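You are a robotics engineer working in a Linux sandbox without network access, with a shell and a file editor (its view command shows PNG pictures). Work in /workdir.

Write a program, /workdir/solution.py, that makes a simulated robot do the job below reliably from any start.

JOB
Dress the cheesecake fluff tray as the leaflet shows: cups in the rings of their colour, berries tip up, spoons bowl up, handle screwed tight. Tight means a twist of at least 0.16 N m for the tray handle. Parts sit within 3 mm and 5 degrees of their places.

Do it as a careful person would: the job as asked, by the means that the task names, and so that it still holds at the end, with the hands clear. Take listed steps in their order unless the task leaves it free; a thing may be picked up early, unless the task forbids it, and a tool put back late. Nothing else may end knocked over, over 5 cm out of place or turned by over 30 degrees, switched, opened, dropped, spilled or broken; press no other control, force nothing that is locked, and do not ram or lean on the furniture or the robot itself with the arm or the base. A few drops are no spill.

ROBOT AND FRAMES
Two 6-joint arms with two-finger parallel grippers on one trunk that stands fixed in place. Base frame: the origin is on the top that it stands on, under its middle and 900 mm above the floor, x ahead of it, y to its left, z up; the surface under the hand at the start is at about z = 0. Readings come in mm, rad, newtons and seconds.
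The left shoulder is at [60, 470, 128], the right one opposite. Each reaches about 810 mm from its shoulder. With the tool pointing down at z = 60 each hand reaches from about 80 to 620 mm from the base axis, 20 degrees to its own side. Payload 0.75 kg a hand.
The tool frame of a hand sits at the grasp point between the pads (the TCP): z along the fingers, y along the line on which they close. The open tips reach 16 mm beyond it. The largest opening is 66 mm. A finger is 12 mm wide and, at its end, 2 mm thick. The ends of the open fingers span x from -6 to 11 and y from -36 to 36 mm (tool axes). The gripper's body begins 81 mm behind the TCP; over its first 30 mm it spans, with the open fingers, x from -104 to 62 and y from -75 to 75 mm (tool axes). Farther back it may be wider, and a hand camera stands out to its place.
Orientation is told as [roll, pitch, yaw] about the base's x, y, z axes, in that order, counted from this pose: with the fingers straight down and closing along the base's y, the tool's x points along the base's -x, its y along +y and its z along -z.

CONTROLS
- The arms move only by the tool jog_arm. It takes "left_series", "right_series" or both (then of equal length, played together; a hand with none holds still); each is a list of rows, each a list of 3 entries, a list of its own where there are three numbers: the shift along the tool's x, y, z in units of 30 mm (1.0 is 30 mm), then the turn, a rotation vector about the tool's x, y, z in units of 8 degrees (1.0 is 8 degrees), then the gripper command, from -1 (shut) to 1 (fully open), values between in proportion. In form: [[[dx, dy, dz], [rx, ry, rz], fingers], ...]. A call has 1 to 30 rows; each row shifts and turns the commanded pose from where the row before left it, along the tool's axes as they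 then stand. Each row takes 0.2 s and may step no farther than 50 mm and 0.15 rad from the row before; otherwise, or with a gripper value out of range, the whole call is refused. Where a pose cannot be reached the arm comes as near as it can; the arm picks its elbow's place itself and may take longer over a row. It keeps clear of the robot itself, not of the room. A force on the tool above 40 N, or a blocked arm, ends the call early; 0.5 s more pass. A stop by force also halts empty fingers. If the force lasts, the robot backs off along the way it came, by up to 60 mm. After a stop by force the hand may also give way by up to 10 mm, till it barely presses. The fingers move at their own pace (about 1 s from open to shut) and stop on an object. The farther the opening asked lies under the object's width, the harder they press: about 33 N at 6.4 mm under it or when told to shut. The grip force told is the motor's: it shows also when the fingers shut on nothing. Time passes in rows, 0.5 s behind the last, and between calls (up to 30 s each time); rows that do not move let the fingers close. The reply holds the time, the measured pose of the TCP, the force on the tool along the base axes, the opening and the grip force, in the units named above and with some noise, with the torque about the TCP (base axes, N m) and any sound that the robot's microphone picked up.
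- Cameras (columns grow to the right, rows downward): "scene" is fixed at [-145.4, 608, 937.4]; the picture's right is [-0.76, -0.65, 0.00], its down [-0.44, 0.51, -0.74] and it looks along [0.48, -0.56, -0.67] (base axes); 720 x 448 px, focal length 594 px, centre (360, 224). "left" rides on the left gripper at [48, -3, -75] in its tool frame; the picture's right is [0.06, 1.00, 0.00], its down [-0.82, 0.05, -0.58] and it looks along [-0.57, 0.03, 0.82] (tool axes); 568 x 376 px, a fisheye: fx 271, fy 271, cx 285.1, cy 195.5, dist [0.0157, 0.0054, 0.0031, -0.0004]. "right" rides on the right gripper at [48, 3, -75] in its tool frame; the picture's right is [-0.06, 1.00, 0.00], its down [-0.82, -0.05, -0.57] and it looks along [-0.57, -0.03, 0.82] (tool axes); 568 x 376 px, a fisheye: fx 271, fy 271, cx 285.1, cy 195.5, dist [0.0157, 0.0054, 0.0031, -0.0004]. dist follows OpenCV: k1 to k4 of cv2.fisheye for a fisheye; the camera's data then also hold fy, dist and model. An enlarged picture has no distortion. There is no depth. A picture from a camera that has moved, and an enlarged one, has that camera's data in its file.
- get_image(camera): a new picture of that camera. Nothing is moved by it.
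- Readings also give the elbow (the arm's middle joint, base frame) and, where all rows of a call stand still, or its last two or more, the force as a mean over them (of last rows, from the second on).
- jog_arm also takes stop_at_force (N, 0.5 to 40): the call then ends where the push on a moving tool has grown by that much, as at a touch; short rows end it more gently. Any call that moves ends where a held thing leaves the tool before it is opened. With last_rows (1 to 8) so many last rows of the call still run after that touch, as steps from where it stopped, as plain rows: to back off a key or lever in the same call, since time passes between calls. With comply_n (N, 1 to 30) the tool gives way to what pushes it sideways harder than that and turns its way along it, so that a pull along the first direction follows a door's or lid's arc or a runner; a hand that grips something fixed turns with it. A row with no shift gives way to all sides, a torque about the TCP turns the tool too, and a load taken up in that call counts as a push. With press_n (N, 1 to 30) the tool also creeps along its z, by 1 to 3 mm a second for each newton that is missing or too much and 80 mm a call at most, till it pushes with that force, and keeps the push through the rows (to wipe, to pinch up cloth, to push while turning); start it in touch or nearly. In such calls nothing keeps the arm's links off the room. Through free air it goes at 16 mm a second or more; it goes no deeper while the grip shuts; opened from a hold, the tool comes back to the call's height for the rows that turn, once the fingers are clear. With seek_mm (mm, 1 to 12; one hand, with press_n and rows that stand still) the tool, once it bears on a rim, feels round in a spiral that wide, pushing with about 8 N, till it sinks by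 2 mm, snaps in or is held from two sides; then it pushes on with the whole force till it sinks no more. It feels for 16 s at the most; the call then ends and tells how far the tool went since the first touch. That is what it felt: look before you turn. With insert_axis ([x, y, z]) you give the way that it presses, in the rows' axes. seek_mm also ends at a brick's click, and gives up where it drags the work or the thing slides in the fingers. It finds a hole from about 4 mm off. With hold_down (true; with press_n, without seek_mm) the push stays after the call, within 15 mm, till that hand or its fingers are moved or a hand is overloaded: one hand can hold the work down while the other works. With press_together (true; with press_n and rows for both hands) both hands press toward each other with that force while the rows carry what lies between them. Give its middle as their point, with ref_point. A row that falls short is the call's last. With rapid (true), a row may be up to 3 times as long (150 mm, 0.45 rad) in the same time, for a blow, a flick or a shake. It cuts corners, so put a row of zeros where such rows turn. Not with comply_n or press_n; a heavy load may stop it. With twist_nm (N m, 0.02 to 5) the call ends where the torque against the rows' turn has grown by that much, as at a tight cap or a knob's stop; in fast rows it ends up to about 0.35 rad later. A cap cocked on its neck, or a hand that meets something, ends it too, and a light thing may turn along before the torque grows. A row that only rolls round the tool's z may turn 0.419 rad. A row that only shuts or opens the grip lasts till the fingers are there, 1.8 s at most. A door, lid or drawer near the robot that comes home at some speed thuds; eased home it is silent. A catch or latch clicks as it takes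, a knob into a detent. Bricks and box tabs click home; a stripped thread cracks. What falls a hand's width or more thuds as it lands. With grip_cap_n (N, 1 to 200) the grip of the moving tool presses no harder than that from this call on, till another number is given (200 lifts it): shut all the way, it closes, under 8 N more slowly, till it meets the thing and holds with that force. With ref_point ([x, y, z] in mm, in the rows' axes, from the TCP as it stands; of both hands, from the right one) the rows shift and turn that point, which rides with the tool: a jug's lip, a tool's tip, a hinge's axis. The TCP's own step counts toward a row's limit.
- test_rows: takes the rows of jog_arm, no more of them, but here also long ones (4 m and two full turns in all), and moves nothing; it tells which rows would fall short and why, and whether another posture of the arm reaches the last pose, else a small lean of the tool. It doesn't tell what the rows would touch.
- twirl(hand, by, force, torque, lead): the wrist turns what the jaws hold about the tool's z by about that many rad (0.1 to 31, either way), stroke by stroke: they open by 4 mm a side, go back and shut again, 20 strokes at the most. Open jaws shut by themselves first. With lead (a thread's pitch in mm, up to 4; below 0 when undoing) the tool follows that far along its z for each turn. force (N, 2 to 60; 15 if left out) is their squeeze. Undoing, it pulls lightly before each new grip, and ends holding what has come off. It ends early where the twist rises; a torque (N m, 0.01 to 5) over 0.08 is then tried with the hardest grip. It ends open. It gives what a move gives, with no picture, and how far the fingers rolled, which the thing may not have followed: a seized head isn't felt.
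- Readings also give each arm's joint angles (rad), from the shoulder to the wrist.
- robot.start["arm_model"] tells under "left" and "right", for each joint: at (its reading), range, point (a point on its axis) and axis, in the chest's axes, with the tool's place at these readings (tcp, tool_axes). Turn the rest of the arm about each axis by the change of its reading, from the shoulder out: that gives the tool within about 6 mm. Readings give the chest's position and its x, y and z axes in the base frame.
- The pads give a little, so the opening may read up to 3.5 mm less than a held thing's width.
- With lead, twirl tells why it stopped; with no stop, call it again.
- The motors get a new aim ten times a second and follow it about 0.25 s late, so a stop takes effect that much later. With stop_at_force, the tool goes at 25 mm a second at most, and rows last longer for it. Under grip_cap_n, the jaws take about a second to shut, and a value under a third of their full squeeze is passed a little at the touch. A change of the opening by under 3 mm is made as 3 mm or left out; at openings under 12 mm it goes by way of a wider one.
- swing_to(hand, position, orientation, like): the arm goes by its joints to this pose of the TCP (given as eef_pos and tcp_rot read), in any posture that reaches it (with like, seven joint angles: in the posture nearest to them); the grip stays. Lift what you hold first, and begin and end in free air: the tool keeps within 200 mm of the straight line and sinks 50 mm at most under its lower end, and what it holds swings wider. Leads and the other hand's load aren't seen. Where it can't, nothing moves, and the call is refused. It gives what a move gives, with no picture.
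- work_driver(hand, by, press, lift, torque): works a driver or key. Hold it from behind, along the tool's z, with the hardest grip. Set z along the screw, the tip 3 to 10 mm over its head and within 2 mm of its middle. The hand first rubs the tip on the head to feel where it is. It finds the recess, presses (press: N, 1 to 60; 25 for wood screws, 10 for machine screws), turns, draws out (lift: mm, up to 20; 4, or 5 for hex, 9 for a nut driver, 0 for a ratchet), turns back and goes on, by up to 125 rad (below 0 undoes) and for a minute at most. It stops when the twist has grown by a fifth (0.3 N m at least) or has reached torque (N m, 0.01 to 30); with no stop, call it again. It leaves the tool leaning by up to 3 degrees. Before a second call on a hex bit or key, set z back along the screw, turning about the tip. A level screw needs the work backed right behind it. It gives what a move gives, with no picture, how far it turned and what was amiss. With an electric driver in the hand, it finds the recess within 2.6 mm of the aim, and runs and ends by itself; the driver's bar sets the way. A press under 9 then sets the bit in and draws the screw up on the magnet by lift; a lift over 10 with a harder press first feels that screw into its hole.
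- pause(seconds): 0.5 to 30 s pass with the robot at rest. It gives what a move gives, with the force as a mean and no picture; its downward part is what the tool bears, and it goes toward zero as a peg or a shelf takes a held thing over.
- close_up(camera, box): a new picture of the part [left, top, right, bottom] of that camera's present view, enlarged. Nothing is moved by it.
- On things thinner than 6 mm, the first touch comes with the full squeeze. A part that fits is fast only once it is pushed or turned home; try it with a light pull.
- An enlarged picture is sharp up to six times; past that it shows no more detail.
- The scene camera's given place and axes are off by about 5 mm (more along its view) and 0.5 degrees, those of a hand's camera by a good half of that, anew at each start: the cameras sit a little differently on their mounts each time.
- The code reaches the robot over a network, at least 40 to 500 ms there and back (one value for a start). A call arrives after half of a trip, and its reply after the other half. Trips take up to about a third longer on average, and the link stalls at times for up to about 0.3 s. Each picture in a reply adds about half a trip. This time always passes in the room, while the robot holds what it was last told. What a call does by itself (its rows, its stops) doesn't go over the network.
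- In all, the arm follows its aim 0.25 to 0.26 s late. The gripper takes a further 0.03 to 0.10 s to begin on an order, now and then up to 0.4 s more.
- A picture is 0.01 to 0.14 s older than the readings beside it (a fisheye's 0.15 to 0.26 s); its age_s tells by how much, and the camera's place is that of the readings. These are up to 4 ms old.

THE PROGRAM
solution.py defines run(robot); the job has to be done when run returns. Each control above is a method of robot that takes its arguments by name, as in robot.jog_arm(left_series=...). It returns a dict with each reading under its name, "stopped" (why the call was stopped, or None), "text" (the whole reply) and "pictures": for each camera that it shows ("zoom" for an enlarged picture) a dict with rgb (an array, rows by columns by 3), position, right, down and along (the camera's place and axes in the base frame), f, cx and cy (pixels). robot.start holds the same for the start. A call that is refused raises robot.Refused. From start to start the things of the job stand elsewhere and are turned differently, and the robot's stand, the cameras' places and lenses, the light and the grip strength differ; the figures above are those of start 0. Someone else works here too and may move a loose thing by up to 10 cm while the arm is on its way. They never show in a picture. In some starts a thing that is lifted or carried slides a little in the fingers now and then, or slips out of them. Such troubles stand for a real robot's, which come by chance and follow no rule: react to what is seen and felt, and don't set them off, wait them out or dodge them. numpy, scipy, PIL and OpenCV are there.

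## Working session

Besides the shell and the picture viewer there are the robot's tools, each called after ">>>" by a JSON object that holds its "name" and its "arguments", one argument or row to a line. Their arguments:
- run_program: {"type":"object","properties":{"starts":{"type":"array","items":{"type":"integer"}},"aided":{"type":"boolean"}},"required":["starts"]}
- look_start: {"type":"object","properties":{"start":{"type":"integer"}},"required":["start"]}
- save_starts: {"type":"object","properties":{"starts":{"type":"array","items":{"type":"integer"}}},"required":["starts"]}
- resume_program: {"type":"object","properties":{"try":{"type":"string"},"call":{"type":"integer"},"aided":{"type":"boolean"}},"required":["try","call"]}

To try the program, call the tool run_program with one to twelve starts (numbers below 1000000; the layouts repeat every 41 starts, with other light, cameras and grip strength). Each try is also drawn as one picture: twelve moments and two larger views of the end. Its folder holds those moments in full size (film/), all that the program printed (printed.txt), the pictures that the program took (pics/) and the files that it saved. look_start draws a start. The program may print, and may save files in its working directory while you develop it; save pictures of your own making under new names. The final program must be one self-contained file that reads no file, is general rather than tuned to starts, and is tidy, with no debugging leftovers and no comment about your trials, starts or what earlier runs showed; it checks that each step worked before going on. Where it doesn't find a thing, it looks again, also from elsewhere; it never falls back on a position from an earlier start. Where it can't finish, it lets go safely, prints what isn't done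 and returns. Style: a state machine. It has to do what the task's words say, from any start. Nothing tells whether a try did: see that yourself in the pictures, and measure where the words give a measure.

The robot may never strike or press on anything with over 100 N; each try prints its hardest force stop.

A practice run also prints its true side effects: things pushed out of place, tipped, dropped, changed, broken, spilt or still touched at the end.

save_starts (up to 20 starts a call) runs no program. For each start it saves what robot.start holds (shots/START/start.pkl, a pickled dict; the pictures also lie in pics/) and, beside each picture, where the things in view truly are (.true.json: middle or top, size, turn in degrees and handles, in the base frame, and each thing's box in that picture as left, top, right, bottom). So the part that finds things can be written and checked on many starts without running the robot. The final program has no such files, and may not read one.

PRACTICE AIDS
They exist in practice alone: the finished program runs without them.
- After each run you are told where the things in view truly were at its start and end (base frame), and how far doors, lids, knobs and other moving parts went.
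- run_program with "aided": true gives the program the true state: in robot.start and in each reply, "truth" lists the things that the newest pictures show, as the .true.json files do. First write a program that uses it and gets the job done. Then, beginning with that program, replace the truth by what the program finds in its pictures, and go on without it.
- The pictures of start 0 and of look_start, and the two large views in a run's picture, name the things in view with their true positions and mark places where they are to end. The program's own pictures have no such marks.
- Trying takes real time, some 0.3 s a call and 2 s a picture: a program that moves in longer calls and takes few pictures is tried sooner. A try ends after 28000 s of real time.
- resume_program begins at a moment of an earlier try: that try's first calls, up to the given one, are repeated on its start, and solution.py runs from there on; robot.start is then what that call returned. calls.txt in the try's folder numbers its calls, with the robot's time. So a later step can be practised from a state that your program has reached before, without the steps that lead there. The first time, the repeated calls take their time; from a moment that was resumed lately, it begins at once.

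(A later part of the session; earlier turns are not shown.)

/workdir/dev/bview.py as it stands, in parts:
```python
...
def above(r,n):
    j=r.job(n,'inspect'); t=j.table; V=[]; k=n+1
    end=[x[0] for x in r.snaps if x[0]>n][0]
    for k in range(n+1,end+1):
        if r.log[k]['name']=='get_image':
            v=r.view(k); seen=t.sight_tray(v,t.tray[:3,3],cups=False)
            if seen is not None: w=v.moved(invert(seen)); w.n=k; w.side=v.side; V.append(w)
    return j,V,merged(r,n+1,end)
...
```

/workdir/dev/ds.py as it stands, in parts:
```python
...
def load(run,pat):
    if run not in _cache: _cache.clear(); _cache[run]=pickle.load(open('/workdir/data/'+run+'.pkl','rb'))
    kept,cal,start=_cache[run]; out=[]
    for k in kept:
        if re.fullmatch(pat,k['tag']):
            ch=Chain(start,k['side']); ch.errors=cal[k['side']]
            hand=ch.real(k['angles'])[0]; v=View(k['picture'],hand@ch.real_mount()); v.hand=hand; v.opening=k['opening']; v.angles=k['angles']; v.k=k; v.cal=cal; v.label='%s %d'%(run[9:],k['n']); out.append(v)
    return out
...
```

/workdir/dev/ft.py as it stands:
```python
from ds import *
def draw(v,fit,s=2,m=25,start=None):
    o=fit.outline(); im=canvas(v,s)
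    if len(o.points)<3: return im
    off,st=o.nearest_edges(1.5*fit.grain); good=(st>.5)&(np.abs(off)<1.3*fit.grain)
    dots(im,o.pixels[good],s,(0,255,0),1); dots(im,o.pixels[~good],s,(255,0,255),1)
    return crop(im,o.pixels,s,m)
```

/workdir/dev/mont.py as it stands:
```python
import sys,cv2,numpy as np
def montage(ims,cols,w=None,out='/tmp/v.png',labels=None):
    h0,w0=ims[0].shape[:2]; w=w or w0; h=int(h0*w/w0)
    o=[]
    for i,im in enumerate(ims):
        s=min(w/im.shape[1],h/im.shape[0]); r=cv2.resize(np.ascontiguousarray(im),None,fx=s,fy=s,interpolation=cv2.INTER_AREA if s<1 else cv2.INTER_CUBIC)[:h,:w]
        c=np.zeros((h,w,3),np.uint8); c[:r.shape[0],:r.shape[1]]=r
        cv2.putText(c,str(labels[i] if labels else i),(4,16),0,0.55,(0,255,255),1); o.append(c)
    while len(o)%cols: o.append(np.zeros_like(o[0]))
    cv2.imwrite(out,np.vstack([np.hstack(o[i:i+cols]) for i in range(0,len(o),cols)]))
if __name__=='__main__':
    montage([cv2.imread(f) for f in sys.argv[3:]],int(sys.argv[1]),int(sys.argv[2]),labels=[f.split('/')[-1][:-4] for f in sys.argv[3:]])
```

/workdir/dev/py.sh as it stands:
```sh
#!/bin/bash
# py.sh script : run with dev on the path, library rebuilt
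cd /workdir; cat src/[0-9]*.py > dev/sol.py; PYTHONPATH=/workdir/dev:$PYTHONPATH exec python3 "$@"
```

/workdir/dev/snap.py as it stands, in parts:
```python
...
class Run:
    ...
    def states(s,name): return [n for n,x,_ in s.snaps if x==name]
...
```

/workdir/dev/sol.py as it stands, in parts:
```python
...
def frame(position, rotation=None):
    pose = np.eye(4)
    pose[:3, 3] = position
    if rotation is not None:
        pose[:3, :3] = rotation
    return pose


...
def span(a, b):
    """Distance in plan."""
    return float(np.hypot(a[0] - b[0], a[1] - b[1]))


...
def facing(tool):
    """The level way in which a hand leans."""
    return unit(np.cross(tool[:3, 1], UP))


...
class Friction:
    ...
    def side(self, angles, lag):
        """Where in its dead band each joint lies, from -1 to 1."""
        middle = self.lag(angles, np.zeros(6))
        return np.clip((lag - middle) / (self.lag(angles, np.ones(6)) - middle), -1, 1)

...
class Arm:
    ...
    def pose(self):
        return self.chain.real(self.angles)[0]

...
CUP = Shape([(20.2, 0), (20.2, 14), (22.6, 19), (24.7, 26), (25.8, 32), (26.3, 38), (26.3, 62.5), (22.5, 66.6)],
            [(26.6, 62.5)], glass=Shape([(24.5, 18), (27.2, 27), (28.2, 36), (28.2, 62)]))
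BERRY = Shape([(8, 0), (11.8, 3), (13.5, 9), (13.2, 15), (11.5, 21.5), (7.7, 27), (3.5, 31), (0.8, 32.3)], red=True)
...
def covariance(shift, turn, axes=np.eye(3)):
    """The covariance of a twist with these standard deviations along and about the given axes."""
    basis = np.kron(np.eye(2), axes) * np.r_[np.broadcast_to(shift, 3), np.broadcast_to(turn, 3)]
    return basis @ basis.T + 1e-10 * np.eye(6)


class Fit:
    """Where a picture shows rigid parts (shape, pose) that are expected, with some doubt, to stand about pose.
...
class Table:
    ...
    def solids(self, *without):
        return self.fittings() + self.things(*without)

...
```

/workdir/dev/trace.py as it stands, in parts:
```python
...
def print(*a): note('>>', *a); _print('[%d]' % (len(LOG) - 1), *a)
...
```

View /workdir/start0/pics/000_scene.png

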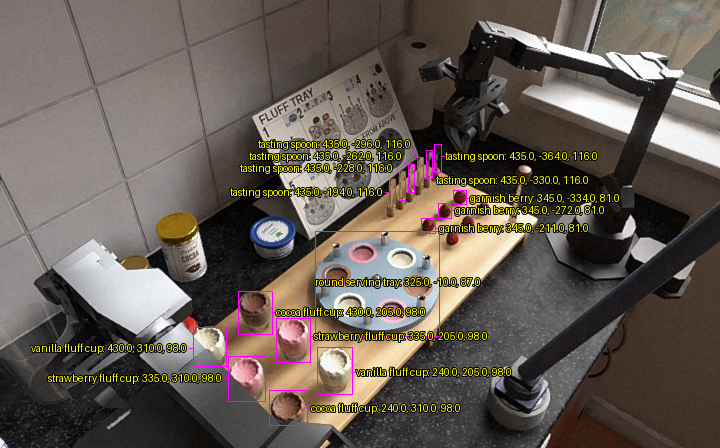

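```bash
cd /workdir && cat > dev/reach_key.py <<'E'
from snap import *
r=Run('023_start2')
for n,e in enumerate(r.log):
    ks=[k for k in e['reply'] if 'reach' in k]
    if ks: print(n,{k:e['reply'][k] for k in ks}, e['reply']['stopped']); print(e['reply']['text'][:600]); break
print(list(r.log[5]['reply'].keys()))
print(r.log[0]['reply']['arm_model']['left']['range'])
import glob,os
for d in sorted(glob.glob('/workdir/runs/02[123]*')):
    r=Run(os.path.basename(d)); K={}
    for n,e in enumerate(r.log):
        for k in e['reply']:
            if k not in r.log[0]['reply']: K.setdefault(k,[]).append(n)
    print(os.path.basename(d),len(r.log),{k[:50]:(len(v),v[:4]) for k,v in K.items()})
E
bash dev/py.sh dev/reach_key.py
```

```text
184 {'left hand out of reach, approached as far as the arm can': "row 15 (row 15: the arm can't take that pose from this posture; short by 13.0 mm and 0.07 rad)"} None
time: 338.9
left_eef_pos: [348.3, 315.4, 148.6]
left_tcp_rot: [0.242, -0.958, -0.775]
left_contact_force: [5.4, -2.5, -0.2]
left_wrist_torque: [0.11, 0.15, 0.08]
left_width: 54.4
left_grip_force: 32.1
left_joint angles: [0.503, -0.504, 0.0, 2.635, -0.49, 0.038, 0.333]
left_elbow: [-21.0, 514.9, 419.1]
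left hand out of reach, approached as far as the arm can: row 15 (row 15: the arm can't take that pose from this posture; short by 13.0 mm and 0.07 rad)
right_eef_pos: [295.2, -374.2, 314.9]
right_tcp_rot: [0.049, 0.013, 0.36]
right_contact_force: [-0.1, 0.6, 0.1]
right_wrist_torque: [0.01, -0.05
['stopped', 'text', 'taken', 'truth', 'pictures']
[[-3.05433, 3.05433], [-1.81514, 1.22173], [0.0, 0.0], [0.03491, 3.10669], [-3.05433, 3.05433], [-1.8326, 2.19911], [-3.05433, 3.05433]]
021_start0 561 {"left joints allow a turn about the tool's z of": (101, [1, 31, 33, 35]), "right joints allow a turn about the tool's z of": (290, [2, 4, 6, 8]), 'taken': (39, [3, 5, 7, 9]), '1.99 times; it has an f, cx and cy of its own': (4, [53, 451, 466, 482]), '2.11 times; it has an f, cx and cy of its own': (1, [55]), 'left_mean force': (57, [63, 70, 76, 84]), 'right_mean force': (57, [63, 70, 76, 84]), '2.20 times; it has an f, cx and cy of its own': (4, [90, 98, 114, 122]), '1.71 times; it has an f, cx and cy of its own': (8, [92, 108, 116, 333]), '1.73 times; it has an f, cx and cy of its own': (7, [94, 335, 343, 359]), '1.70 times; it has an f, cx and cy of its own': (8, [100, 124, 325, 341]), '1.74 times; it has an f, cx and cy of its own': (7, [102, 110, 118, 126]), '2.19 times; it has an f, cx and cy of its own': (5, [106, 355, 492, 500]), '1.92 times; it has an f, cx and cy of its own': (4, [178, 226, 377, 393]), '1.02 times; it has an f, cx and cy of its own': (8, [183, 198, 214, 233]), '1.59 times; it has an f, cx and cy of its own': (1, [191]), '1.91 times; it has an f, cx and cy of its own': (7, [193, 208, 259, 289]), '1.61 times; it has an f, cx and cy of its own': (4, [206, 257, 273, 302]), '1.58 times; it has an f, cx and cy of its own': (1, [224]), '1.56 times; it has an f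, cx and cy of its own': (1, [241]), '1.90 times; it has an f, cx and cy of its own': (1, [243]), '1.93 times; it has an f, cx and cy of its own': (1, [275]), '1.60 times; it has an f, cx and cy of its own': (1, [287]), '4.23 times; it has an f, cx and cy of its own': (6, [305, 337, 353, 361]), '2.06 times; it has an f, cx and cy of its own': (1, [311]), '2.77 times; it has an f, cx and cy of its own': (1, [318]), '4.28 times; it has an f, cx and cy of its own': (1, [321]), '2.17 times; it has an f, cx and cy of its own': (5, [323, 331, 339, 508]), '4.25 times; it has an f, cx and cy of its own': (4, [329, 345, 405, 506]), '2.16 times; it has an f, cx and cy of its own': (1, [347]), '1.83 times; it has an f, cx and cy of its own': (5, [365, 373, 381, 389]), '1.78 times; it has an f, cx and cy of its own': (2, [367, 383]), '1.79 times; it has an f, cx and cy of its own': (4, [375, 391, 399, 440]), '2.41 times; it has an f, cx and cy of its own': (1, [411]), '1.97 times; it has an f, cx and cy of its own': (5, [418, 420, 422, 424]), '4.20 times; it has an f, cx and cy of its own': (1, [428]), '2.00 times; it has an f, cx and cy of its own': (2, [436, 474]), '1.72 times; it has an f, cx and cy of its own': (3, [438, 453, 484]), '4.26 times; it has an f, cx and cy of its own': (4, [442, 472, 488, 490]), '1.80 times; it has an f, cx and cy of its own': (4, [455, 470, 478, 486]), '4.21 times; it has an f, cx and cy of its own': (1, [480]), '4.22 times; it has an f, cx and cy of its own': (2, [498, 522]), '2.15 times; it has an f, cx and cy of its own': (1, [527]), '2.96 times; it has an f, cx and cy of its own': (1, [536]), '2.35 times; it has an f, cx and cy of its own': (1, [541]), '1.46 times; it has an f, cx and cy of its own': (1, [550])}
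022_start1 691 {"left joints allow a turn about the tool's z of": (105, [1, 31, 33, 35]), "right joints allow a turn about the tool's z of": (443, [2, 4, 6, 8]), 'taken': (48, [3, 5, 7, 9]), '1.99 times; it has an f, cx and cy of its own': (2, [53, 453]), '2.13 times; it has an f, cx and cy of its own': (2, [55, 511]), 'left_mean force': (90, [60, 76, 83, 95]), 'right_mean force': (90, [60, 76, 83, 95]), '1.64 times; it has an f, cx and cy of its own': (1, [176]), '1.01 times; it has an f, cx and cy of its own': (8, [181, 204, 228, 247]), '1.02 times; it has an f, cx and cy of its own': (10, [184, 206, 230, 249]), '1.37 times; it has an f, cx and cy of its own': (3, [195, 219, 325]), '1.63 times; it has an f, cx and cy of its own': (6, [197, 221, 240, 265]), '1.38 times; it has an f, cx and cy of its own': (2, [238, 283]), '1.39 times; it has an f, cx and cy of its own': (1, [263]), '1.62 times; it has an f, cx and cy of its own': (2, [285, 350]), '1.36 times; it has an f, cx and cy of its own': (1, [301]), '1.35 times; it has an f, cx and cy of its own': (1, [348]), '1.34 times; it has an f, cx and cy of its own': (1, [371]), '1.93 times; it has an f, cx and cy of its own': (2, [374, 571]), '1.55 times; it has an f, cx and cy of its own': (1, [382]), '1.74 times; it has an f, cx and cy of its own': (1, [384]), '2.11 times; it has an f, cx and cy of its own': (2, [393, 417]), '2.14 times; it has an f, cx and cy of its own': (5, [396, 456, 481, 530]), '1.53 times; it has an f, cx and cy of its own': (1, [403]), '1.75 times; it has an f, cx and cy of its own': (2, [405, 541]), '2.04 times; it has an f, cx and cy of its own': (1, [420]), '1.54 times; it has an f, cx and cy of its own': (1, [426]), '1.73 times; it has an f, cx and cy of its own': (1, [429]), '1.98 times; it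 has an f, cx and cy of its own': (3, [434, 497, 598]), '2.02 times; it has an f, cx and cy of its own': (1, [437]), '1.46 times; it has an f, cx and cy of its own': (1, [442]), '1.67 times; it has an f, cx and cy of its own': (4, [444, 494, 589, 615]), '1.68 times; it has an f, cx and cy of its own': (2, [464, 488]), '1.95 times; it has an f, cx and cy of its own': (1, [466]), '2.26 times; it has an f, cx and cy of its own': (1, [478]), '1.97 times; it has an f, cx and cy of its own': (1, [491]), '2.27 times; it has an f, cx and cy of its own': (1, [508]), '1.60 times; it has an f, cx and cy of its own': (1, [520]), '1.85 times; it has an f, cx and cy of its own': (1, [522]), '1.91 times; it has an f, cx and cy of its own': (1, [533]), '1.51 times; it has an f, cx and cy of its own': (1, [539]), '2.03 times; it has an f, cx and cy of its own': (1, [547]), '1.49 times; it has an f, cx and cy of its own': (2, [556, 578]), '1.70 times; it has an f, cx and cy of its own': (1, [558]), '2.00 times; it has an f, cx and cy of its own': (2, [568, 587]), '1.71 times; it has an f, cx and cy of its own': (4, [580, 595, 617, 619]), '2.07 times; it has an f, cx and cy of its own': (1, [591]), '1.76 times; it has an f, cx and cy of its own': (1, [593]), '1.21 times; it has an f, cx and cy of its own': (1, [604]), '1.23 times; it has an f, cx and cy of its own': (1, [606]), '1.81 times; it has an f, cx and cy of its own': (1, [613]), '2.17 times; it has an f, cx and cy of its own': (1, [621]), '1.80 times; it has an f, cx and cy of its own': (1, [623]), '1.66 times; it has an f, cx and cy of its own': (1, [689])}
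022_start2 14 {"left joints allow a turn about the tool's z of": (1, [1]), "right joints allow a turn about the tool's z of": (6, [2, 4, 6, 8]), 'taken': (6, [3, 5, 7, 9])}
022_start3 632 {"left joints allow a turn about the tool's z of": (111, [1, 31, 33, 35]), "right joints allow a turn about the tool's z of": (402, [2, 4, 6, 8]), 'taken': (49, [3, 5, 7, 9]), '2.01 times; it has an f, cx and cy of its own': (1, [55]), '2.15 times; it has an f, cx and cy of its own': (1, [57]), 'left_mean force': (77, [64, 72, 79, 89]), 'right_mean force': (77, [64, 72, 79, 89]), '1.66 times; it has an f, cx and cy of its own': (2, [183, 376]), '1.02 times; it has an f, cx and cy of its own': (14, [192, 194, 200, 202]), '1.39 times; it has an f, cx and cy of its own': (1, [224]), '1.65 times; it has an f, cx and cy of its own': (4, [226, 255, 302, 324]), '1.38 times; it has an f, cx and cy of its own': (3, [253, 280, 350]), '1.67 times; it has an f, cx and cy of its own': (4, [282, 487, 551, 630]), '1.82 times; it has an f, cx and cy of its own': (3, [296, 431, 549]), '1.85 times; it has an f, cx and cy of its own': (1, [298]), '2.00 times; it has an f, cx and cy of its own': (1, [300]), '1.37 times; it has an f, cx and cy of its own': (1, [322]), '1.94 times; it has an f, cx and cy of its own': (1, [353]), 'stopped in row 16 (right hand)': (1, [361]), '2.22 times; it has an f, cx and cy of its own': (1, [365]), '2.05 times; it has an f, cx and cy of its own': (1, [368]), '1.83 times; it has an f, cx and cy of its own': (2, [380, 518]), '2.26 times; it has an f, cx and cy of its own': (1, [391]), '2.07 times; it has an f, cx and cy of its own': (1, [394]), '1.61 times; it has an f, cx and cy of its own': (3, [400, 496, 515]), '1.88 times; it has an f, cx and cy of its own': (1, [403]),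 '2.28 times; it has an f, cx and cy of its own': (1, [414]), '2.19 times; it has an f, cx and cy of its own': (1, [417]), '1.57 times; it has an f, cx and cy of its own': (1, [428]), '2.14 times; it has an f, cx and cy of its own': (1, [441]), '2.17 times; it has an f, cx and cy of its own': (1, [444]), '1.75 times; it has an f, cx and cy of its own': (1, [450]), '2.08 times; it has an f, cx and cy of its own': (1, [454]), '2.33 times; it has an f, cx and cy of its own': (1, [464]), '2.20 times; it has an f, cx and cy of its own': (1, [467]), '1.62 times; it has an f, cx and cy of its own': (1, [473]), '1.87 times; it has an f, cx and cy of its own': (1, [476]), '2.11 times; it has an f, cx and cy of its own': (1, [484]), '2.04 times; it has an f, cx and cy of its own': (1, [489]), '1.89 times; it has an f, cx and cy of its own': (1, [498]), '2.16 times; it has an f, cx and cy of its own': (1, [506]), '2.03 times; it has an f, cx and cy of its own': (2, [509, 529]), '2.13 times; it has an f, cx and cy of its own': (1, [524]), '1.68 times; it has an f, cx and cy of its own': (1, [526]), '1.25 times; it has an f, cx and cy of its own': (1, [537]), '1.27 times; it has an f, cx and cy of its own': (1, [540]), '1.81 times; it has an f, cx and cy of its own': (1, [553])}
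022_start4 744 {"left joints allow a turn about the tool's z of": (87, [1, 31, 33, 35]), "right joints allow a turn about the tool's z of": (494, [2, 4, 6, 8]), 'taken': (45, [3, 5, 7, 9]), '1.83 times; it has an f, cx and cy of its own': (1, [53]), '1.78 times; it has an f, cx and cy of its own': (2, [55, 446]), 'left_mean force': (105, [61, 72, 78, 88]), 'right_mean force': (105, [61, 72, 78, 88]), '1.90 times; it has an f, cx and cy of its own': (2, [108, 112]), '2.11 times; it has an f, cx and cy of its own': (3, [110, 531, 627]), '1.62 times; it has an f, cx and cy of its own': (2, [158, 574]), '1.02 times; it has an f, cx and cy of its own': (14, [163, 166, 184, 186]), '1.35 times; it has an f, cx and cy of its own': (2, [176, 236]), '1.63 times; it has an f, cx and cy of its own': (7, [178, 256, 280, 537]), '1.38 times; it has an f, cx and cy of its own': (1, [196]), '1.64 times; it has an f, cx and cy of its own': (8, [198, 221, 238, 472]), '1.36 times; it has an f, cx and cy of its own': (2, [219, 254]), '1.39 times; it has an f, cx and cy of its own': (1, [278]), '1.37 times; it has an f, cx and cy of its own': (1, [298]), '1.97 times; it has an f, cx and cy of its own': (1, [302]), '1.53 times; it has an f, cx and cy of its own': (1, [309]), '1.73 times; it has an f, cx and cy of its own': (3, [312, 427, 508]), '2.01 times; it has an f, cx and cy of its own': (4, [321, 324, 500, 568]), '1.56 times; it has an f, cx and cy of its own': (2, [329, 347]), '1.77 times; it has an f, cx and cy of its own': (1, [331]), '2.08 times; it has an f, cx and cy of its own': (1, [339]), '2.00 times; it has an f, cx and cy of its own': (2, [342, 550]), '1.79 times; it has an f, cx and cy of its own': (2, [349, 664]), '2.09 times; it has an f, cx and cy of its own': (1, [355]),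 '1.99 times; it has an f, cx and cy of its own': (1, [358]), '1.67 times; it has an f, cx and cy of its own': (2, [367, 616]), '1.96 times; it has an f, cx and cy of its own': (3, [369, 419, 504]), '2.29 times; it has an f, cx and cy of its own': (1, [379]), '2.15 times; it has an f, cx and cy of its own': (1, [382]), '1.54 times; it has an f, cx and cy of its own': (2, [389, 425]), '1.74 times; it has an f, cx and cy of its own': (1, [391]), '2.07 times; it has an f, cx and cy of its own': (2, [397, 416]), '2.13 times; it has an f, cx and cy of its own': (2, [400, 590]), '1.55 times; it has an f, cx and cy of its own': (1, [407]), '1.75 times; it has an f, cx and cy of its own': (1, [409]), '2.05 times; it has an f, cx and cy of its own': (1, [434]), '1.95 times; it has an f, cx and cy of its own': (1, [437]), 'stopped in row 5 (right hand)': (1, [440]), '1.89 times; it has an f, cx and cy of its own': (1, [444]), '1.98 times; it has an f, cx and cy of its own': (1, [448]), '2.14 times; it has an f, cx and cy of its own': (1, [451]), 'heard': (1, [463]), '2.25 times; it has an f, cx and cy of its own': (4, [466, 528, 606, 624]), '1.70 times; it has an f, cx and cy of its own': (1, [468]), '1.72 times; it has an f, cx and cy of its own': (1, [470]), '1.71 times; it has an f, cx and cy of its own': (3, [474, 476, 490]), '2.18 times; it has an f, cx and cy of its own': (1, [478]), '2.02 times; it has an f, cx and cy of its own': (1, [481]), '1.52 times; it has an f, cx and cy of its own': (1, [488]), '1.81 times; it has an f, cx and cy of its own': (2, [506, 668]), '2.10 times; it has an f, cx and cy of its own': (2, [511, 609]), '1.93 times; it has an f, cx and cy of its own': (1, [521]), '1.84 times; it has an f, cx and cy of its own': (1, [540]), '2.24 times; it has an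 f, cx and cy of its own': (1, [547]), '1.92 times; it has an f, cx and cy of its own': (2, [558, 618]), '2.23 times; it has an f, cx and cy of its own': (2, [565, 641]), '1.94 times; it has an f, cx and cy of its own': (2, [577, 635]), '2.27 times; it has an f, cx and cy of its own': (1, [587]), '1.91 times; it has an f, cx and cy of its own': (1, [598]), '1.65 times; it has an f, cx and cy of its own': (1, [643]), '2.04 times; it has an f, cx and cy of its own': (1, [647]), '1.24 times; it has an f, cx and cy of its own': (1, [653]), '1.25 times; it has an f, cx and cy of its own': (1, [656])}
023_start10 1289 {"left joints allow a turn about the tool's z of": (304, [1, 25, 27, 29]), "right joints allow a turn about the tool's z of": (558, [2, 4, 6, 8]), 'taken': (196, [3, 5, 7, 9]), '1.95 times; it has an f, cx and cy of its own': (1, [55]), '2.09 times; it has an f, cx and cy of its own': (1, [57]), 'left_mean force': (124, [62, 76, 84, 94]), 'right_mean force': (124, [62, 76, 84, 94]), '1.56 times; it has an f, cx and cy of its own': (4, [202, 232, 312, 430]), '1.12 times; it has an f, cx and cy of its own': (1, [207]), '4.41 times; it has an f, cx and cy of its own': (3, [209, 244, 417]), '1.10 times; it has an f, cx and cy of its own': (1, [214]), '4.42 times; it has an f, cx and cy of its own': (4, [216, 293, 367, 440]), '5.02 times; it has an f, cx and cy of its own': (3, [233, 431, 515]), '1.54 times; it has an f, cx and cy of its own': (4, [235, 284, 315, 433]), '1.14 times; it has an f, cx and cy of its own': (10, [242, 247, 257, 262]), '4.43 times; it has an f, cx and cy of its own': (10, [249, 264, 326, 331]), '4.39 times; it has an f, cx and cy of its own': (1, [259]), '1.57 times; it has an f, cx and cy of its own': (3, [281, 342, 401]), '4.95 times; it has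 an f, cx and cy of its own': (1, [282]), '4.44 times; it has an f, cx and cy of its own': (1, [297]), '4.94 times; it has an f, cx and cy of its own': (3, [313, 460, 632]), '1.13 times; it has an f, cx and cy of its own': (8, [324, 329, 369, 377]), '4.96 times; it has an f, cx and cy of its own': (1, [343]), '1.55 times; it has an f, cx and cy of its own': (1, [345]), '4.45 times; it has an f, cx and cy of its own': (1, [355]), '4.91 times; it has an f, cx and cy of its own': (1, [402]), '4.99 times; it has an f, cx and cy of its own': (1, [405]), '1.58 times; it has an f, cx and cy of its own': (1, [459]), '2.75 times; it has an f, cx and cy of its own': (2, [463, 640]), '2.69 times; it has an f, cx and cy of its own': (10, [469, 547, 556, 560]), '2.68 times; it has an f, cx and cy of its own': (5, [472, 487, 693, 696]), '2.76 times; it has an f, cx and cy of its own': (5, [482, 568, 684, 687]), '4.90 times; it has an f, cx and cy of its own': (1, [511]), '5.00 times; it has an f, cx and cy of its own': (1, [513]), '4.77 times; it has an f, cx and cy of its own': (1, [518]), '4.83 times; it has an f, cx and cy of its own': (1, [520]), '4.97 times; it has an f, cx and cy of its own': (1, [522]), '2.74 times; it has an f, cx and cy of its own': (5, [525, 660, 938, 961]), '2.66 times; it has an f, cx and cy of its own': (4, [535, 745, 852, 952]), '2.65 times; it has an f, cx and cy of its own': (1, [538]), '2.73 times; it has an f, cx and cy of its own': (5, [550, 705, 835, 991]), '2.72 times; it has an f, cx and cy of its own': (5, [571, 817, 919, 1037]), '4.74 times; it has an f, cx and cy of its own': (2, [595, 887]), '4.89 times; it has an f, cx and cy of its own': (1, [597]), '5.20 times; it has an f, cx and cy of its own': (1, [599]), '4.66 times; it has an f, cx and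 cy of its own': (1, [602]), '4.68 times; it has an f, cx and cy of its own': (1, [604]), '4.70 times; it has an f, cx and cy of its own': (1, [606]), '3.04 times; it has an f, cx and cy of its own': (2, [610, 784]), '5.16 times; it has an f, cx and cy of its own': (2, [634, 882]), '5.21 times; it has an f, cx and cy of its own': (1, [636]), '2.79 times; it has an f, cx and cy of its own': (2, [657, 831]), '2.70 times; it has an f, cx and cy of its own': (2, [671, 812]), '3.49 times; it has an f, cx and cy of its own': (1, [709]), '5.10 times; it has an f, cx and cy of its own': (1, [730]), '5.26 times; it has an f, cx and cy of its own': (1, [732]), '5.25 times; it has an f, cx and cy of its own': (1, [734]), '2.64 times; it has an f, cx and cy of its own': (1, [748]), '2.67 times; it has an f, cx and cy of its own': (2, [762, 949]), '2.58 times; it has an f, cx and cy of its own': (3, [769, 981, 1149]), '2.92 times; it has an f, cx and cy of its own': (4, [770, 982, 1028, 1150]), '2.98 times; it has an f, cx and cy of its own': (4, [771, 983, 986, 1070]), '4.14 times; it has an f, cx and cy of its own': (2, [772, 984]), '4.17 times; it has an f, cx and cy of its own': (3, [773, 985, 1153]), '2.96 times; it has an f, cx and cy of its own': (3, [774, 1029, 1112]), '4.07 times; it has an f, cx and cy of its own': (2, [782, 1055]), '4.09 times; it has an f, cx and cy of its own': (1, [783]), '2.88 times; it has an f, cx and cy of its own': (3, [785, 1058, 1272]), '2.51 times; it has an f, cx and cy of its own': (2, [786, 1018]), '2.87 times; it has an f, cx and cy of its own': (3, [787, 971, 1139]), '5.06 times; it has an f, cx and cy of its own': (1, [878]), '4.98 times; it has an f, cx and cy of its own': (1, [880]), '4.81 times; it has an f, cx and cy of its own': (1, [885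]), '4.92 times; it has an f, cx and cy of its own': (1, [889]), '2.71 times; it has an f, cx and cy of its own': (3, [942, 1048, 1090]), '4.03 times; it has an f, cx and cy of its own': (2, [968, 1136]), '4.08 times; it has an f, cx and cy of its own': (6, [969, 1014, 1015, 1098]), '3.03 times; it has an f, cx and cy of its own': (3, [970, 1057, 1271]), '2.50 times; it has an f, cx and cy of its own': (3, [972, 1101, 1140]), '2.82 times; it has an f, cx and cy of its own': (2, [973, 1141]), '2.77 times; it has an f, cx and cy of its own': (1, [1007]), '2.99 times; it has an f, cx and cy of its own': (2, [1016, 1151]), '2.86 times; it has an f, cx and cy of its own': (2, [1017, 1019]), '2.60 times; it has an f, cx and cy of its own': (1, [1027]), '4.11 times; it has an f, cx and cy of its own': (5, [1030, 1071, 1113, 1152]), '4.15 times; it has an f, cx and cy of its own': (2, [1031, 1114]), '3.00 times; it has an f, cx and cy of its own': (3, [1032, 1115, 1138]), '4.12 times; it has an f, cx and cy of its own': (2, [1056, 1072]), '2.52 times; it has an f, cx and cy of its own': (1, [1059]), '2.85 times; it has an f, cx and cy of its own': (1, [1060]), '2.56 times; it has an f, cx and cy of its own': (1, [1068]), '2.94 times; it has an f, cx and cy of its own': (1, [1069]), '2.93 times; it has an f, cx and cy of its own': (1, [1073]), '4.05 times; it has an f, cx and cy of its own': (1, [1097]), '3.02 times; it has an f, cx and cy of its own': (1, [1099]), '2.90 times; it has an f, cx and cy of its own': (2, [1100, 1111]), '2.80 times; it has an f, cx and cy of its own': (1, [1102]), '2.59 times; it has an f, cx and cy of its own': (1, [1110]), '2.97 times; it has an f, cx and cy of its own': (2, [1154, 1284]), '1.91 times; it has an f, cx and cy of its own': (1, [1158]),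 '1.36 times; it has an f, cx and cy of its own': (1, [1165]), '1.35 times; it has an f, cx and cy of its own': (1, [1168]), '1.90 times; it has an f, cx and cy of its own': (1, [1180]), '4.04 times; it has an f, cx and cy of its own': (1, [1269]), '2.49 times; it has an f, cx and cy of its own': (1, [1273]), '2.81 times; it has an f, cx and cy of its own': (1, [1274]), '2.54 times; it has an f, cx and cy of its own': (1, [1282]), '2.89 times; it has an f, cx and cy of its own': (1, [1283]), '4.13 times; it has an f, cx and cy of its own': (1, [1286]), '2.95 times; it has an f, cx and cy of its own': (1, [1287])}
< truncated lines 24-27 >
...mes; it has an f, cx and cy of its own': (3, [537, 610, 624]), '2.71 times; it has an f, cx and cy of its own': (2, [541, 879]), '2.79 times; it has an f, cx and cy of its own': (6, [554, 578, 605, 763]), 'stopped in row 7 (right hand)': (1, [561]), '4.85 times; it has an f, cx and cy of its own': (1, [573]), '4.96 times; it has an f, cx and cy of its own': (1, [575]), '2.67 times; it has an f, cx and cy of its own': (1, [585]), '2.64 times; it has an f, cx and cy of its own': (1, [588]), '2.72 times; it has an f, cx and cy of its own': (3, [613, 773, 803]), '4.82 times; it has an f, cx and cy of its own': (1, [645]), '4.91 times; it has an f, cx and cy of its own': (1, [649]), '3.39 times; it has an f, cx and cy of its own': (1, [652]), '5.02 times; it has an f, cx and cy of its own': (1, [673]), '5.10 times; it has an f, cx and cy of its own': (2, [677, 702]), '3.43 times; it has an f, cx and cy of its own': (1, [680]), '5.03 times; it has an f, cx and cy of its own': (1, [700]), '4.95 times; it has an f, cx and cy of its own': (1, [704]), '3.33 times; it has an f, cx and cy of its own': (1, [707]), '5.06 times; it has an f, cx and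 cy of its own': (4, [728, 760, 811, 927]), '5.05 times; it has an f, cx and cy of its own': (2, [730, 840]), '5.12 times; it has an f, cx and cy of its own': (1, [732]), '3.41 times; it has an f, cx and cy of its own': (1, [735]), '5.01 times; it has an f, cx and cy of its own': (1, [756]), '5.14 times; it has an f, cx and cy of its own': (1, [758]), '2.73 times; it has an f, cx and cy of its own': (2, [770, 1055]), '4.08 times; it has an f, cx and cy of its own': (1, [790]), '4.11 times; it has an f, cx and cy of its own': (2, [791, 893]), '3.05 times; it has an f, cx and cy of its own': (1, [792]), '2.88 times; it has an f, cx and cy of its own': (2, [793, 795]), '2.56 times; it has an f, cx and cy of its own': (1, [794]), '3.01 times; it has an f, cx and cy of its own': (3, [804, 808, 1060]), '3.12 times; it has an f, cx and cy of its own': (2, [805, 881]), '4.18 times; it has an f, cx and cy of its own': (2, [806, 1059]), '4.20 times; it has an f, cx and cy of its own': (2, [807, 883]), '4.46 times; it has an f, cx and cy of its own': (3, [820, 824, 918]), '2.76 times; it has an f, cx and cy of its own': (1, [857]), '3.04 times; it has an f, cx and cy of its own': (1, [880]), '4.22 times; it has an f, cx and cy of its own': (1, [882]), '3.00 times; it has an f, cx and cy of its own': (1, [884]), '4.06 times; it has an f, cx and cy of its own': (2, [892, 1042]), '3.06 times; it has an f, cx and cy of its own': (2, [894, 1044]), '2.89 times; it has an f, cx and cy of its own': (2, [895, 897]), '2.55 times; it has an f, cx and cy of its own': (1, [896]), '1.15 times; it has an f, cx and cy of its own': (1, [916]), '1.94 times; it has an f, cx and cy of its own': (1, [931]), 'stopped in row 5 (right hand)': (1, [936]), '2.46 times; it has an f, cx and cy of its own': (1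, [946]), '4.10 times; it has an f, cx and cy of its own': (1, [948]), '2.47 times; it has an f, cx and cy of its own': (1, [950]), '1.93 times; it has an f, cx and cy of its own': (1, [952]), '1.37 times; it has an f, cx and cy of its own': (1, [957]), '1.38 times; it has an f, cx and cy of its own': (1, [962]), '1.95 times; it has an f, cx and cy of its own': (1, [971]), '4.12 times; it has an f, cx and cy of its own': (1, [1043]), '2.92 times; it has an f, cx and cy of its own': (1, [1045]), '2.54 times; it has an f, cx and cy of its own': (1, [1046]), '2.87 times; it has an f, cx and cy of its own': (1, [1047]), '3.07 times; it has an f, cx and cy of its own': (1, [1056]), '3.11 times; it has an f, cx and cy of its own': (1, [1057]), '4.19 times; it has an f, cx and cy of its own': (1, [1058])}
023_start8 815 {"left joints allow a turn about the tool's z of": (128, [1, 25, 27, 29]), "right joints allow a turn about the tool's z of": (431, [2, 4, 6, 8]), 'taken': (127, [3, 5, 7, 9]), '2.02 times; it has an f, cx and cy of its own': (1, [55]), '2.15 times; it has an f, cx and cy of its own': (1, [57]), 'left_mean force': (90, [62, 78, 84, 93]), 'right_mean force': (90, [62, 78, 84, 93]), '1.58 times; it has an f, cx and cy of its own': (5, [185, 211, 267, 296]), '1.18 times; it has an f, cx and cy of its own': (2, [193, 197]), '4.41 times; it has an f, cx and cy of its own': (4, [195, 250, 282, 315]), '4.42 times; it has an f, cx and cy of its own': (1, [199]), '5.16 times; it has an f, cx and cy of its own': (1, [212]), '1.56 times; it has an f, cx and cy of its own': (2, [214, 238]), '1.16 times; it has an f, cx and cy of its own': (6, [219, 223, 248, 252]), '4.43 times; it has an f, cx and cy of its own': (5, [221, 254, 278, 340]), '4.44 times; it has an f, cx and cy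 of its own': (1, [225]), '5.09 times; it has an f, cx and cy of its own': (2, [239, 426]), '1.57 times; it has an f, cx and cy of its own': (4, [241, 270, 330, 359]), '5.13 times; it has an f, cx and cy of its own': (4, [268, 328, 525, 551]), '1.17 times; it has an f, cx and cy of its own': (4, [276, 309, 338, 343]), '5.17 times; it has an f, cx and cy of its own': (3, [297, 549, 582]), '4.40 times; it has an f, cx and cy of its own': (1, [311]), '1.60 times; it has an f, cx and cy of its own': (1, [327]), '5.19 times; it has an f, cx and cy of its own': (1, [360]), '2.76 times; it has an f, cx and cy of its own': (5, [363, 407, 441, 449]), '2.77 times; it has an f, cx and cy of its own': (5, [369, 386, 438, 452]), '2.78 times; it has an f, cx and cy of its own': (7, [372, 391, 396, 431]), '2.73 times; it has an f, cx and cy of its own': (2, [383, 644]), '2.74 times; it has an f, cx and cy of its own': (4, [404, 495, 635, 649]), 'heard': (1, [413]), '5.01 times; it has an f, cx and cy of its own': (1, [424]), '5.30 times; it has an f, cx and cy of its own': (3, [428, 553, 578]), '2.79 times; it has an f, cx and cy of its own': (2, [473, 592]), '2.80 times; it has an f, cx and cy of its own': (2, [481, 484]), '2.57 times; it has an f, cx and cy of its own': (1, [498]), '5.25 times; it has an f, cx and cy of its own': (1, [521]), '5.23 times; it has an f, cx and cy of its own': (1, [523]), '3.54 times; it has an f, cx and cy of its own': (1, [528]), '3.53 times; it has an f, cx and cy of its own': (1, [556]), '5.31 times; it has an f, cx and cy of its own': (1, [580]), '2.75 times; it has an f, cx and cy of its own': (2, [606, 660]), '4.08 times; it has an f, cx and cy of its own': (2, [613, 667]), '4.15 times; it has an f, cx and cy of its own': (2, [614, 668]), '3.10 times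; it has an f, cx and cy of its own': (2, [615, 797]), '2.86 times; it has an f, cx and cy of its own': (1, [616]), '2.49 times; it has an f, cx and cy of its own': (2, [617, 671]), '2.88 times; it has an f, cx and cy of its own': (1, [618]), '2.65 times; it has an f, cx and cy of its own': (3, [626, 680, 808]), '3.06 times; it has an f, cx and cy of its own': (3, [627, 681, 809]), '3.13 times; it has an f, cx and cy of its own': (2, [628, 682]), '4.19 times; it has an f, cx and cy of its own': (2, [629, 683]), '4.17 times; it has an f, cx and cy of its own': (3, [630, 684, 811]), '2.94 times; it has an f, cx and cy of its own': (2, [631, 685]), '3.08 times; it has an f, cx and cy of its own': (1, [669]), '2.85 times; it has an f, cx and cy of its own': (1, [670]), '2.87 times; it has an f, cx and cy of its own': (2, [672, 798]), '1.90 times; it has an f, cx and cy of its own': (1, [689]), '1.34 times; it has an f, cx and cy of its own': (2, [695, 700]), '1.88 times; it has an f, cx and cy of its own': (1, [711]), '4.11 times; it has an f, cx and cy of its own': (1, [795]), '4.14 times; it has an f, cx and cy of its own': (1, [796]), '2.51 times; it has an f, cx and cy of its own': (1, [799]), '2.89 times; it has an f, cx and cy of its own': (1, [800]), '3.12 times; it has an f, cx and cy of its own': (1, [810]), '4.16 times; it has an f, cx and cy of its own': (1, [812]), '2.93 times; it has an f, cx and cy of its own': (1, [813])}
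```

```bash
cd /workdir && cat > dev/moved.py <<'E'
from snap import *
import glob,os
for d in sorted(glob.glob('/workdir/runs/'+sys.argv[1]+'*')):
    r=Run(os.path.basename(d)); 
    if len(r.log)<100: continue
    n0=[n for n,x,_ in r.snaps if x=='approach'][0]; known=[]
    for n,e in enumerate(r.log):
        for t in e['reply'].get('truth') or []:
            c=np.array(t['centre'],float)
            if any(k==t['name'] and np.linalg.norm(c-p)<8 for k,p in known): continue
            rest=t['tilt']<3 and abs(c[2]-{'cup':98,'rry':81,'oon':116,'ray':87}.get(t['name'][-3:],c[2]))<1.1
            if n<=n0: known.append((t['name'],c))
            elif rest: print(os.path.basename(d),n,t['name'],c); known.append((t['name'],c))
print({k for k,_ in known})
E
bash dev/py.sh dev/moved.py '02[123]' | head -40; bash dev/py.sh dev/berr.py 023_start5 023_start8 023_start10 023_start7 | awk '$3=="ch"' | cut -c1-150 | head -30
```

```text
023_start10 721 garnish berry [341. 276.  81.]
023_start5 482 garnish berry [ 269. -172.   81.]
023_start5 531 garnish berry [ 331. -228.   81.]
023_start6 111 strawberry fluff cup [270. 230.  98.]
023_start6 321 round serving tray [322.  13.  87.]
023_start6 389 cocoa fluff cup [255. 182.  98.]
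023_start6 499 vanilla fluff cup [403. 304.  98.]
023_start7 636 garnish berry [ 283. -204.   81.]
023_start7 664 garnish berry [ 305. -257.   81.]
023_start8 540 garnish berry [ 282. -224.   81.]
{'garnish berry', 'cocoa fluff cup', 'tasting spoon', 'vanilla fluff cup', 'round serving tray', 'strawberry fluff cup'}
t5 449 ch [252.  31.] meas [-2.4 -1.4] true/cup [-1.  1.] true/well [-0.7  1. ] err [-1.7 -2.4]
t5 518 ch [252. -49.] meas [-1.7 -1.8] true/cup [ 0. -2.] true/well [ 0.3 -1. ] err [-2.  -0.8]
t5 564 ch [322. -88.] meas [-0.3  0.7] true/cup [1. 2.] true/well [1. 2.] err [-1.3 -1.3]
t5 641 ch [253. -48.] meas [-2.  -1.5] true/cup [0. 0.] true/well [0.3 1. ] err [-2.3 -2.5]
t8 473 ch [262.  31.] meas [-0.2 -1. ] true/cup [1. 0.] true/well [1.3 0. ] err [-1.5 -1. ]
t8 495 ch [331. -90.] meas [-0.8  1.2] true/cup [0. 1.] true/well [0. 0.] err [-0.8  1.2]
t8 606 ch [262. -49.] meas [-2.1 -1.5] true/cup [ 0. -1.] true/well [-0.7 -1. ] err [-1.4 -0.5]
10 684 ch [392. -50.] meas [-1.7 -3.2] true/cup [ 0. -2.] true/well [-0.3 -1. ] err [-1.4 -2.2]
10 705 ch [254. -49.] meas [-1.5 -1.2] true/cup [-1.  0.] true/well [-0.7 -1. ] err [-0.8 -0.2]
10 762 ch [323. -90.] meas [ 0.1 -3.3] true/cup [ 0. -2.] true/well [ 1. -3.] err [-0.9 -0.3]
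10 831 ch [392. -50.] meas [-5.2 -2.4] true/cup [-1. -1.] true/well [-1.3 -0. ] err [-3.9 -2.4]
10 847 ch [253. -49.] meas [-1.3  0.4] true/cup [0. 3.] true/well [0.3 2. ] err [-1.6 -1.6]
10 938 ch [322. -89.] meas [-0.2  0.8] true/cup [2. 1.] true/well [3. 0.] err [-3.2  0.8]
10 961 ch [392. -50.] meas [-3.2 -0.2] true/cup [1. 2.] true/well [0.7 2. ] err [-3.9 -2.2]
10 1007 ch [323. -90.] meas [-2.3 -0.9] true/cup [0. 0.] true/well [ 1. -1.] err [-3.3  0.1]
10 1048 ch [253. -50.] meas [-2.3 -2.2] true/cup [-2.  1.] true/well [-1.7  0. ] err [-0.6 -2.2]
10 1090 ch [253. -50.] meas [-2.3 -2.1] true/cup [-2.  1.] true/well [-1.7  0. ] err [-0.6 -2.1]
10 1129 ch [253. -50.] meas [-0.6 -1.3] true/cup [0. 2.] true/well [0.3 1. ] err [-0.9 -2.3]
t7 554 ch [400.  83.] meas [-2.1 -0. ] true/cup [1. 0.] true/well [0.7 1. ] err [-2.8 -1. ]
t7 621 ch [400.   3.] meas [-0.1  1.8] true/cup [1. 2.] true/well [1.7 1. ] err [-1.8  0.8]
t7 783 ch [262.   2.] meas [-4.5 -0.1] true/cup [-4.  0.] true/well [-3.7 -1. ] err [-0.8  0.9]
t7 872 ch [261.   2.] meas [0.3 3. ] true/cup [2. 2.] true/well [2.3 1. ] err [-2.  2.]
```

```bash
cd /workdir && cat > dev/brel.py <<'E'
import sys,re; from snap import *; from berr import merged; from bview import above
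import pickle
D=[]
for name in ('023_start5','023_start8','023_start10','023_start7'):
  r=Run(name)
  for n in r.states('inspect')[1:]:
    j,V,T=above(r,n); t=j.table
    for s in t.seats:
        if s.kind is Berry and s.part:
            near=lambda k:[np.array(x['centre'],float) for x in T if k in x['name'] and np.linalg.norm(x['centre'][:2]-t.spot(s)[:2])<14]
            b,c=near('garnish'),near('cup')
            if not (b and c): continue
            cup=s.rests_on.part; rows=[]
            for v in V:
                cp=frame(t.spot(s.rests_on)); p=frame(t.spot(s))
                fc=Fit(v,[(CUP,cp)],cp,covariance([2,2,.1],.001),t.solids(cup))
                fb=Fit(v,[(BERRY,p)],p,covariance([2.5,2.5,.1],.001),t.solids(s.part))
                if min(fc.shown,fb.shown)>.3 and fc.score>.3 and fb.score>.3:
                    way=(p[:3,3]-v.eye); rows.append((way[:2]/-way[2],(fb.pose-p)[:2,3],(fc.pose-cp)[:2,3],fb.score,fb.shown,fc.score))
            D.append((name,n,t.spot(s)[:2],cup.flavour,(b[0]-c[0]),rows))
pickle.dump(D,open('/tmp/brel.pkl','wb'))
E
bash dev/py.sh dev/brel.py; cat > dev/brel2.py <<'E'
import pickle,numpy as np
np.set_printoptions(precision=2,suppress=True,linewidth=200)
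D=pickle.load(open('/tmp/brel.pkl','rb')); print(len(D), 'dz', np.mean([d[4][2] for d in D]))
for mode in (0,1):
  A=[];y=[]
  for name,n,spot,fl,tr,rows in D:
    for w,b,c,*_ in rows:
        e=b-c*mode-tr[:2]
        A+=[[w[0],1,0],[w[1],0,1]]; y+=list(e)
  A,y=np.array(A),np.array(y); k=np.linalg.lstsq(A,y,rcond=None)[0]; print('rel' if mode else 'abs','slope,bx,by',k,'rms',y.std(),'after',(y-A@k).std())
  E=[np.mean([b-c*mode-w*k[0] for w,b,c,*_ in rows],0)-tr[:2] for name,n,spot,fl,tr,rows in D if rows]; print(' per berry',np.mean(E,0),np.std(E,0),np.abs(E).max(0))
for d in D[:8]: print(d[0][-2:],d[2].round(),d[3][:3],d[4],' '.join('%s>%s'%(np.round(w,1),np.round(b-c,1)) for w,b,c,*_ in d[5]))
E
python3 dev/brel2.py
```

```text
51 dz 43.0
abs slope,bx,by [-1.05 -0.7  -1.11] rms 1.102253469943963 after 0.9106546677710395
 per berry [-0.72 -1.09] [0.68 0.7 ] [1.8  2.32]
rel slope,bx,by [-0.85 -0.55 -0.59] rms 1.208616532832546 after 1.098618675210416
 per berry [-0.56 -0.58] [0.51 0.72] [1.74 2.09]
t5 [252.  31.] str [-1.  1. 43.] [0.  0.5]>[-1.5  0.1] [-0.3  1.4]>[-0.9 -0.1] [ 0. -0.]>[-1.1  0. ] [-0.2 -0.3]>[-1.6  0.1] [-0.3 -0.9]>[-1.1  1.4]
t5 [252. -49.] coc [ 0. -2. 43.] [0. 0.]>[-0.2 -1.3] [-0.2  0.3]>[-1.5 -1.7] [-0.3  0.9]>[-1.4 -2.9] [ 0.  -0.5]>[-1.7 -1.7] [-0.3 -1.3]>[0.3 2.1]
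t5 [322. -88.] van [ 1.  2. 43.] [ 0.4 -0.2]>[-0.1  1.1] [0.2 0.1]>[0.3 1.1] [0.1 0.7]>[-0.4 -0.2] [ 0.1 -0.9]>[-0.7  0.4] [ 0.1 -1.6]>[-0.1  2.2]
t5 [252.  32.] str [-1.  1. 43.] [0.  0.5]>[-1.4  0.2] [-0.3  1.4]>[-0.8 -0.2] [ 0. -0.]>[-1.2  0.2] [-0.2 -0.3]>[-1.3  0.2] [-0.3 -0.9]>[-1.   2.2]
t5 [253. -48.] coc [ 0.  0. 43.] [0. 0.]>[-0.5 -0.2] [-0.2  0.3]>[-2.  -0.1] [-0.3  0.9]>[-1.6 -1.6] [ 0.  -0.5]>[-1.8 -0.2]
t5 [322. -88.] van [ 1.  2. 43.] [ 0.4 -0.2]>[-0.   1.1] [0.1 0. ]>[0.1 1.1] [0.1 0.7]>[-0.4 -0.2] [ 0.1 -0.9]>[-0.8 -0.4] [ 0.1 -1.6]>[0.5 2.5]
t5 [252.  32.] str [-1.  1. 43.] [0.  0.5]>[-1.6  0.2] [-0.3  1.4]>[-0.7 -0.4] [-0.  -0.1]>[-1.2  0.1] [-0.3 -0.3]>[-1.7  0.3] [-0.3 -0.9]>[-1.1  2. ]
t5 [252. -48.] coc [ 0.  0. 43.] [0. 0.]>[-0.2 -0. ] [-0.3  0.3]>[-1.9  0.1] [-0.3  0.9]>[-1.5 -1.7] [-0.  -0.5]>[-1.7 -0.4]
```

```bash
cd /workdir && cat > dev/bplace.py <<'E'
import pickle,sys; from snap import *
D=pickle.load(open('/tmp/brel.pkl','rb')); out=[]
for name in ('023_start5','023_start8','023_start10','023_start7'):
    r=Run(name)
    for i,(n,x,_) in enumerate(r.snaps):
        if x!='release': continue
        j=r.job(n,'release')
        if j.part.name!='berry': continue
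        spot=j.table.spot(j.seat)[:2]
        later=[m for m,y,_ in r.snaps[i+1:] if y=='release' and (lambda k:k.part.name=='berry' and span(k.table.spot(k.seat),spot)<10)(r.job(m,'release'))]
        d=[d for d in D if d[0]==name and d[1]>n and np.linalg.norm(d[2]-spot)<10 and (not later or d[1]<later[0])]
        if not d: continue
        d=d[0]; arm=j.part.arm; f=facing(arm.pose)[:2]; M=np.array([f,[-f[1],f[0]]])
        rows=[x for x in d[5] if np.linalg.norm(x[0])<.8]
        rel=np.mean([b-c+.85*w for w,b,c,*_ in rows],0); ab=np.mean([b+.85*w for w,b,c,*_ in rows],0)
        miss=(arm.pose@j.held-j.goal)[:3,3]; nud=r.snaps[i-1][1]=='grip'
        print(name[-2:],n,'N' if nud else ' ',arm.side[0],spot.round(),'t%d'%np.degrees(np.arccos(-arm.pose[2,2])),'miss',M@miss[:2],'%.1f'%miss[2],'rel',M@rel,'abs',M@ab,'true',M@d[4][:2])
        if not nud: out.append(np.r_[M@miss[:2],M@rel,M@ab])
out=np.array(out); print(out.mean(0),out.std(0),(out[:,2:4]-out[:,:2]).std(0))
E
bash dev/py.sh dev/bplace.py
```

```text
t5 445   r [252.  31.] t38 miss [-0.6  0. ] -0.5 rel [-0.8  1.2] abs [-1.2  0.9] true [0.1 1.4]
t5 514   r [252. -49.] t37 miss [-0.6  0.5] 0.4 rel [-1.1  1.7] abs [-0.9  1.8] true [-1.9  0.7]
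t5 560   r [322. -88.] t38 miss [0.9 0.9] 1.9 rel [0.3 0.8] abs [0.6 0.1] true [1.3 1.8]
t5 637 N r [253. -48.] t38 miss [-0.2  0.6] -0.0 rel [0.1 1.5] abs [0.1 1.6] true [0. 0.]
t8 469   r [262.  31.] t38 miss [0.7 0.3] 0.8 rel [-1.3 -1.9] abs [-1.8 -1.7] true [ 0.6 -0.8]
t8 491   r [331. -90.] t37 miss [-0.6  0.2] 0.7 rel [-0.2  0.8] abs [-0.7 -0.3] true [0.2 1. ]
t8 602   r [262. -49.] t38 miss [ 1.  -0.1] -0.3 rel [-0.3  0.3] abs [-0.5  1.3] true [-0.9  0.4]
10 680   r [392. -50.] t38 miss [ 0.8 -0.3] -0.1 rel [-2.2 -0.3] abs [-1.8  0.5] true [-1.9 -0.7]
10 701   r [254. -49.] t37 miss [-0.1 -0.4] -0.1 rel [-0.1  1.8] abs [-0.9  1.9] true [0.4 0.9]
10 758   l [323. -90.] t39 miss [-0.2 -0.2] 2.2 rel [ 2.7 -0.6] abs [3.8 0.3] true [2.  0.1]
10 843 N r [253. -49.] t38 miss [ 0.5 -0.4] -0.0 rel [2.5 1.3] abs [1.4 1.2] true [ 2.9 -0.6]
10 934 N r [322. -89.] t37 miss [ 0.8 -0.5] 0.3 rel [ 1.8 -0.6] abs [ 2.  -1.8] true [2.2 0.4]
10 957   r [392. -50.] t38 miss [0.1 0.5] 0.5 rel [ 1.4 -0.5] abs [1.  0.6] true [ 2.2 -0.3]
10 1003 N r [323. -90.] t38 miss [-0.  -1.1] -0.2 rel [-0.4 -0.4] abs [ 0.1 -1.7] true [0. 0.]
10 1044 N r [253. -50.] t38 miss [-0.9  1.4] -0.4 rel [1.3 3.1] abs [0.3 2.9] true [1.3 1.8]
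10 1086 N r [253. -50.] t38 miss [-0.   1.4] 1.2 rel [1.4 3.2] abs [0.6 3. ] true [1.3 1.8]
10 1125 N r [253. -50.] t38 miss [-0.  -0.3] -0.1 rel [1.1 0.7] abs [0.2 0.8] true [ 2.  -0.3]
t7 550   r [400.  83.] t37 miss [-0.8 -0.4] -0.5 rel [ 0.3 -1.8] abs [-0.1 -0.4] true [ 0.9 -0.5]
t7 617   r [400.   3.] t37 miss [ 0.  -0.6] 1.8 rel [2.3 0.1] abs [0.7 0.5] true [ 2.2 -0.3]
t7 779   r [262.   2.] t37 miss [ 0.1 -0.7] 0.3 rel [0.8 4.8] abs [0.8 5.1] true [1.4 3.8]
t7 868 N l [261.   2.] t37 miss [1.  0.9] 0.2 rel [-0.8  1.1] abs [-0.3  0.3] true [-0.7  2.7]
[ 0.  -0.   0.1  0.5 -0.1  0.8] [0.6 0.4 1.4 1.7 1.5 1.5] [1.6 1.8]
```

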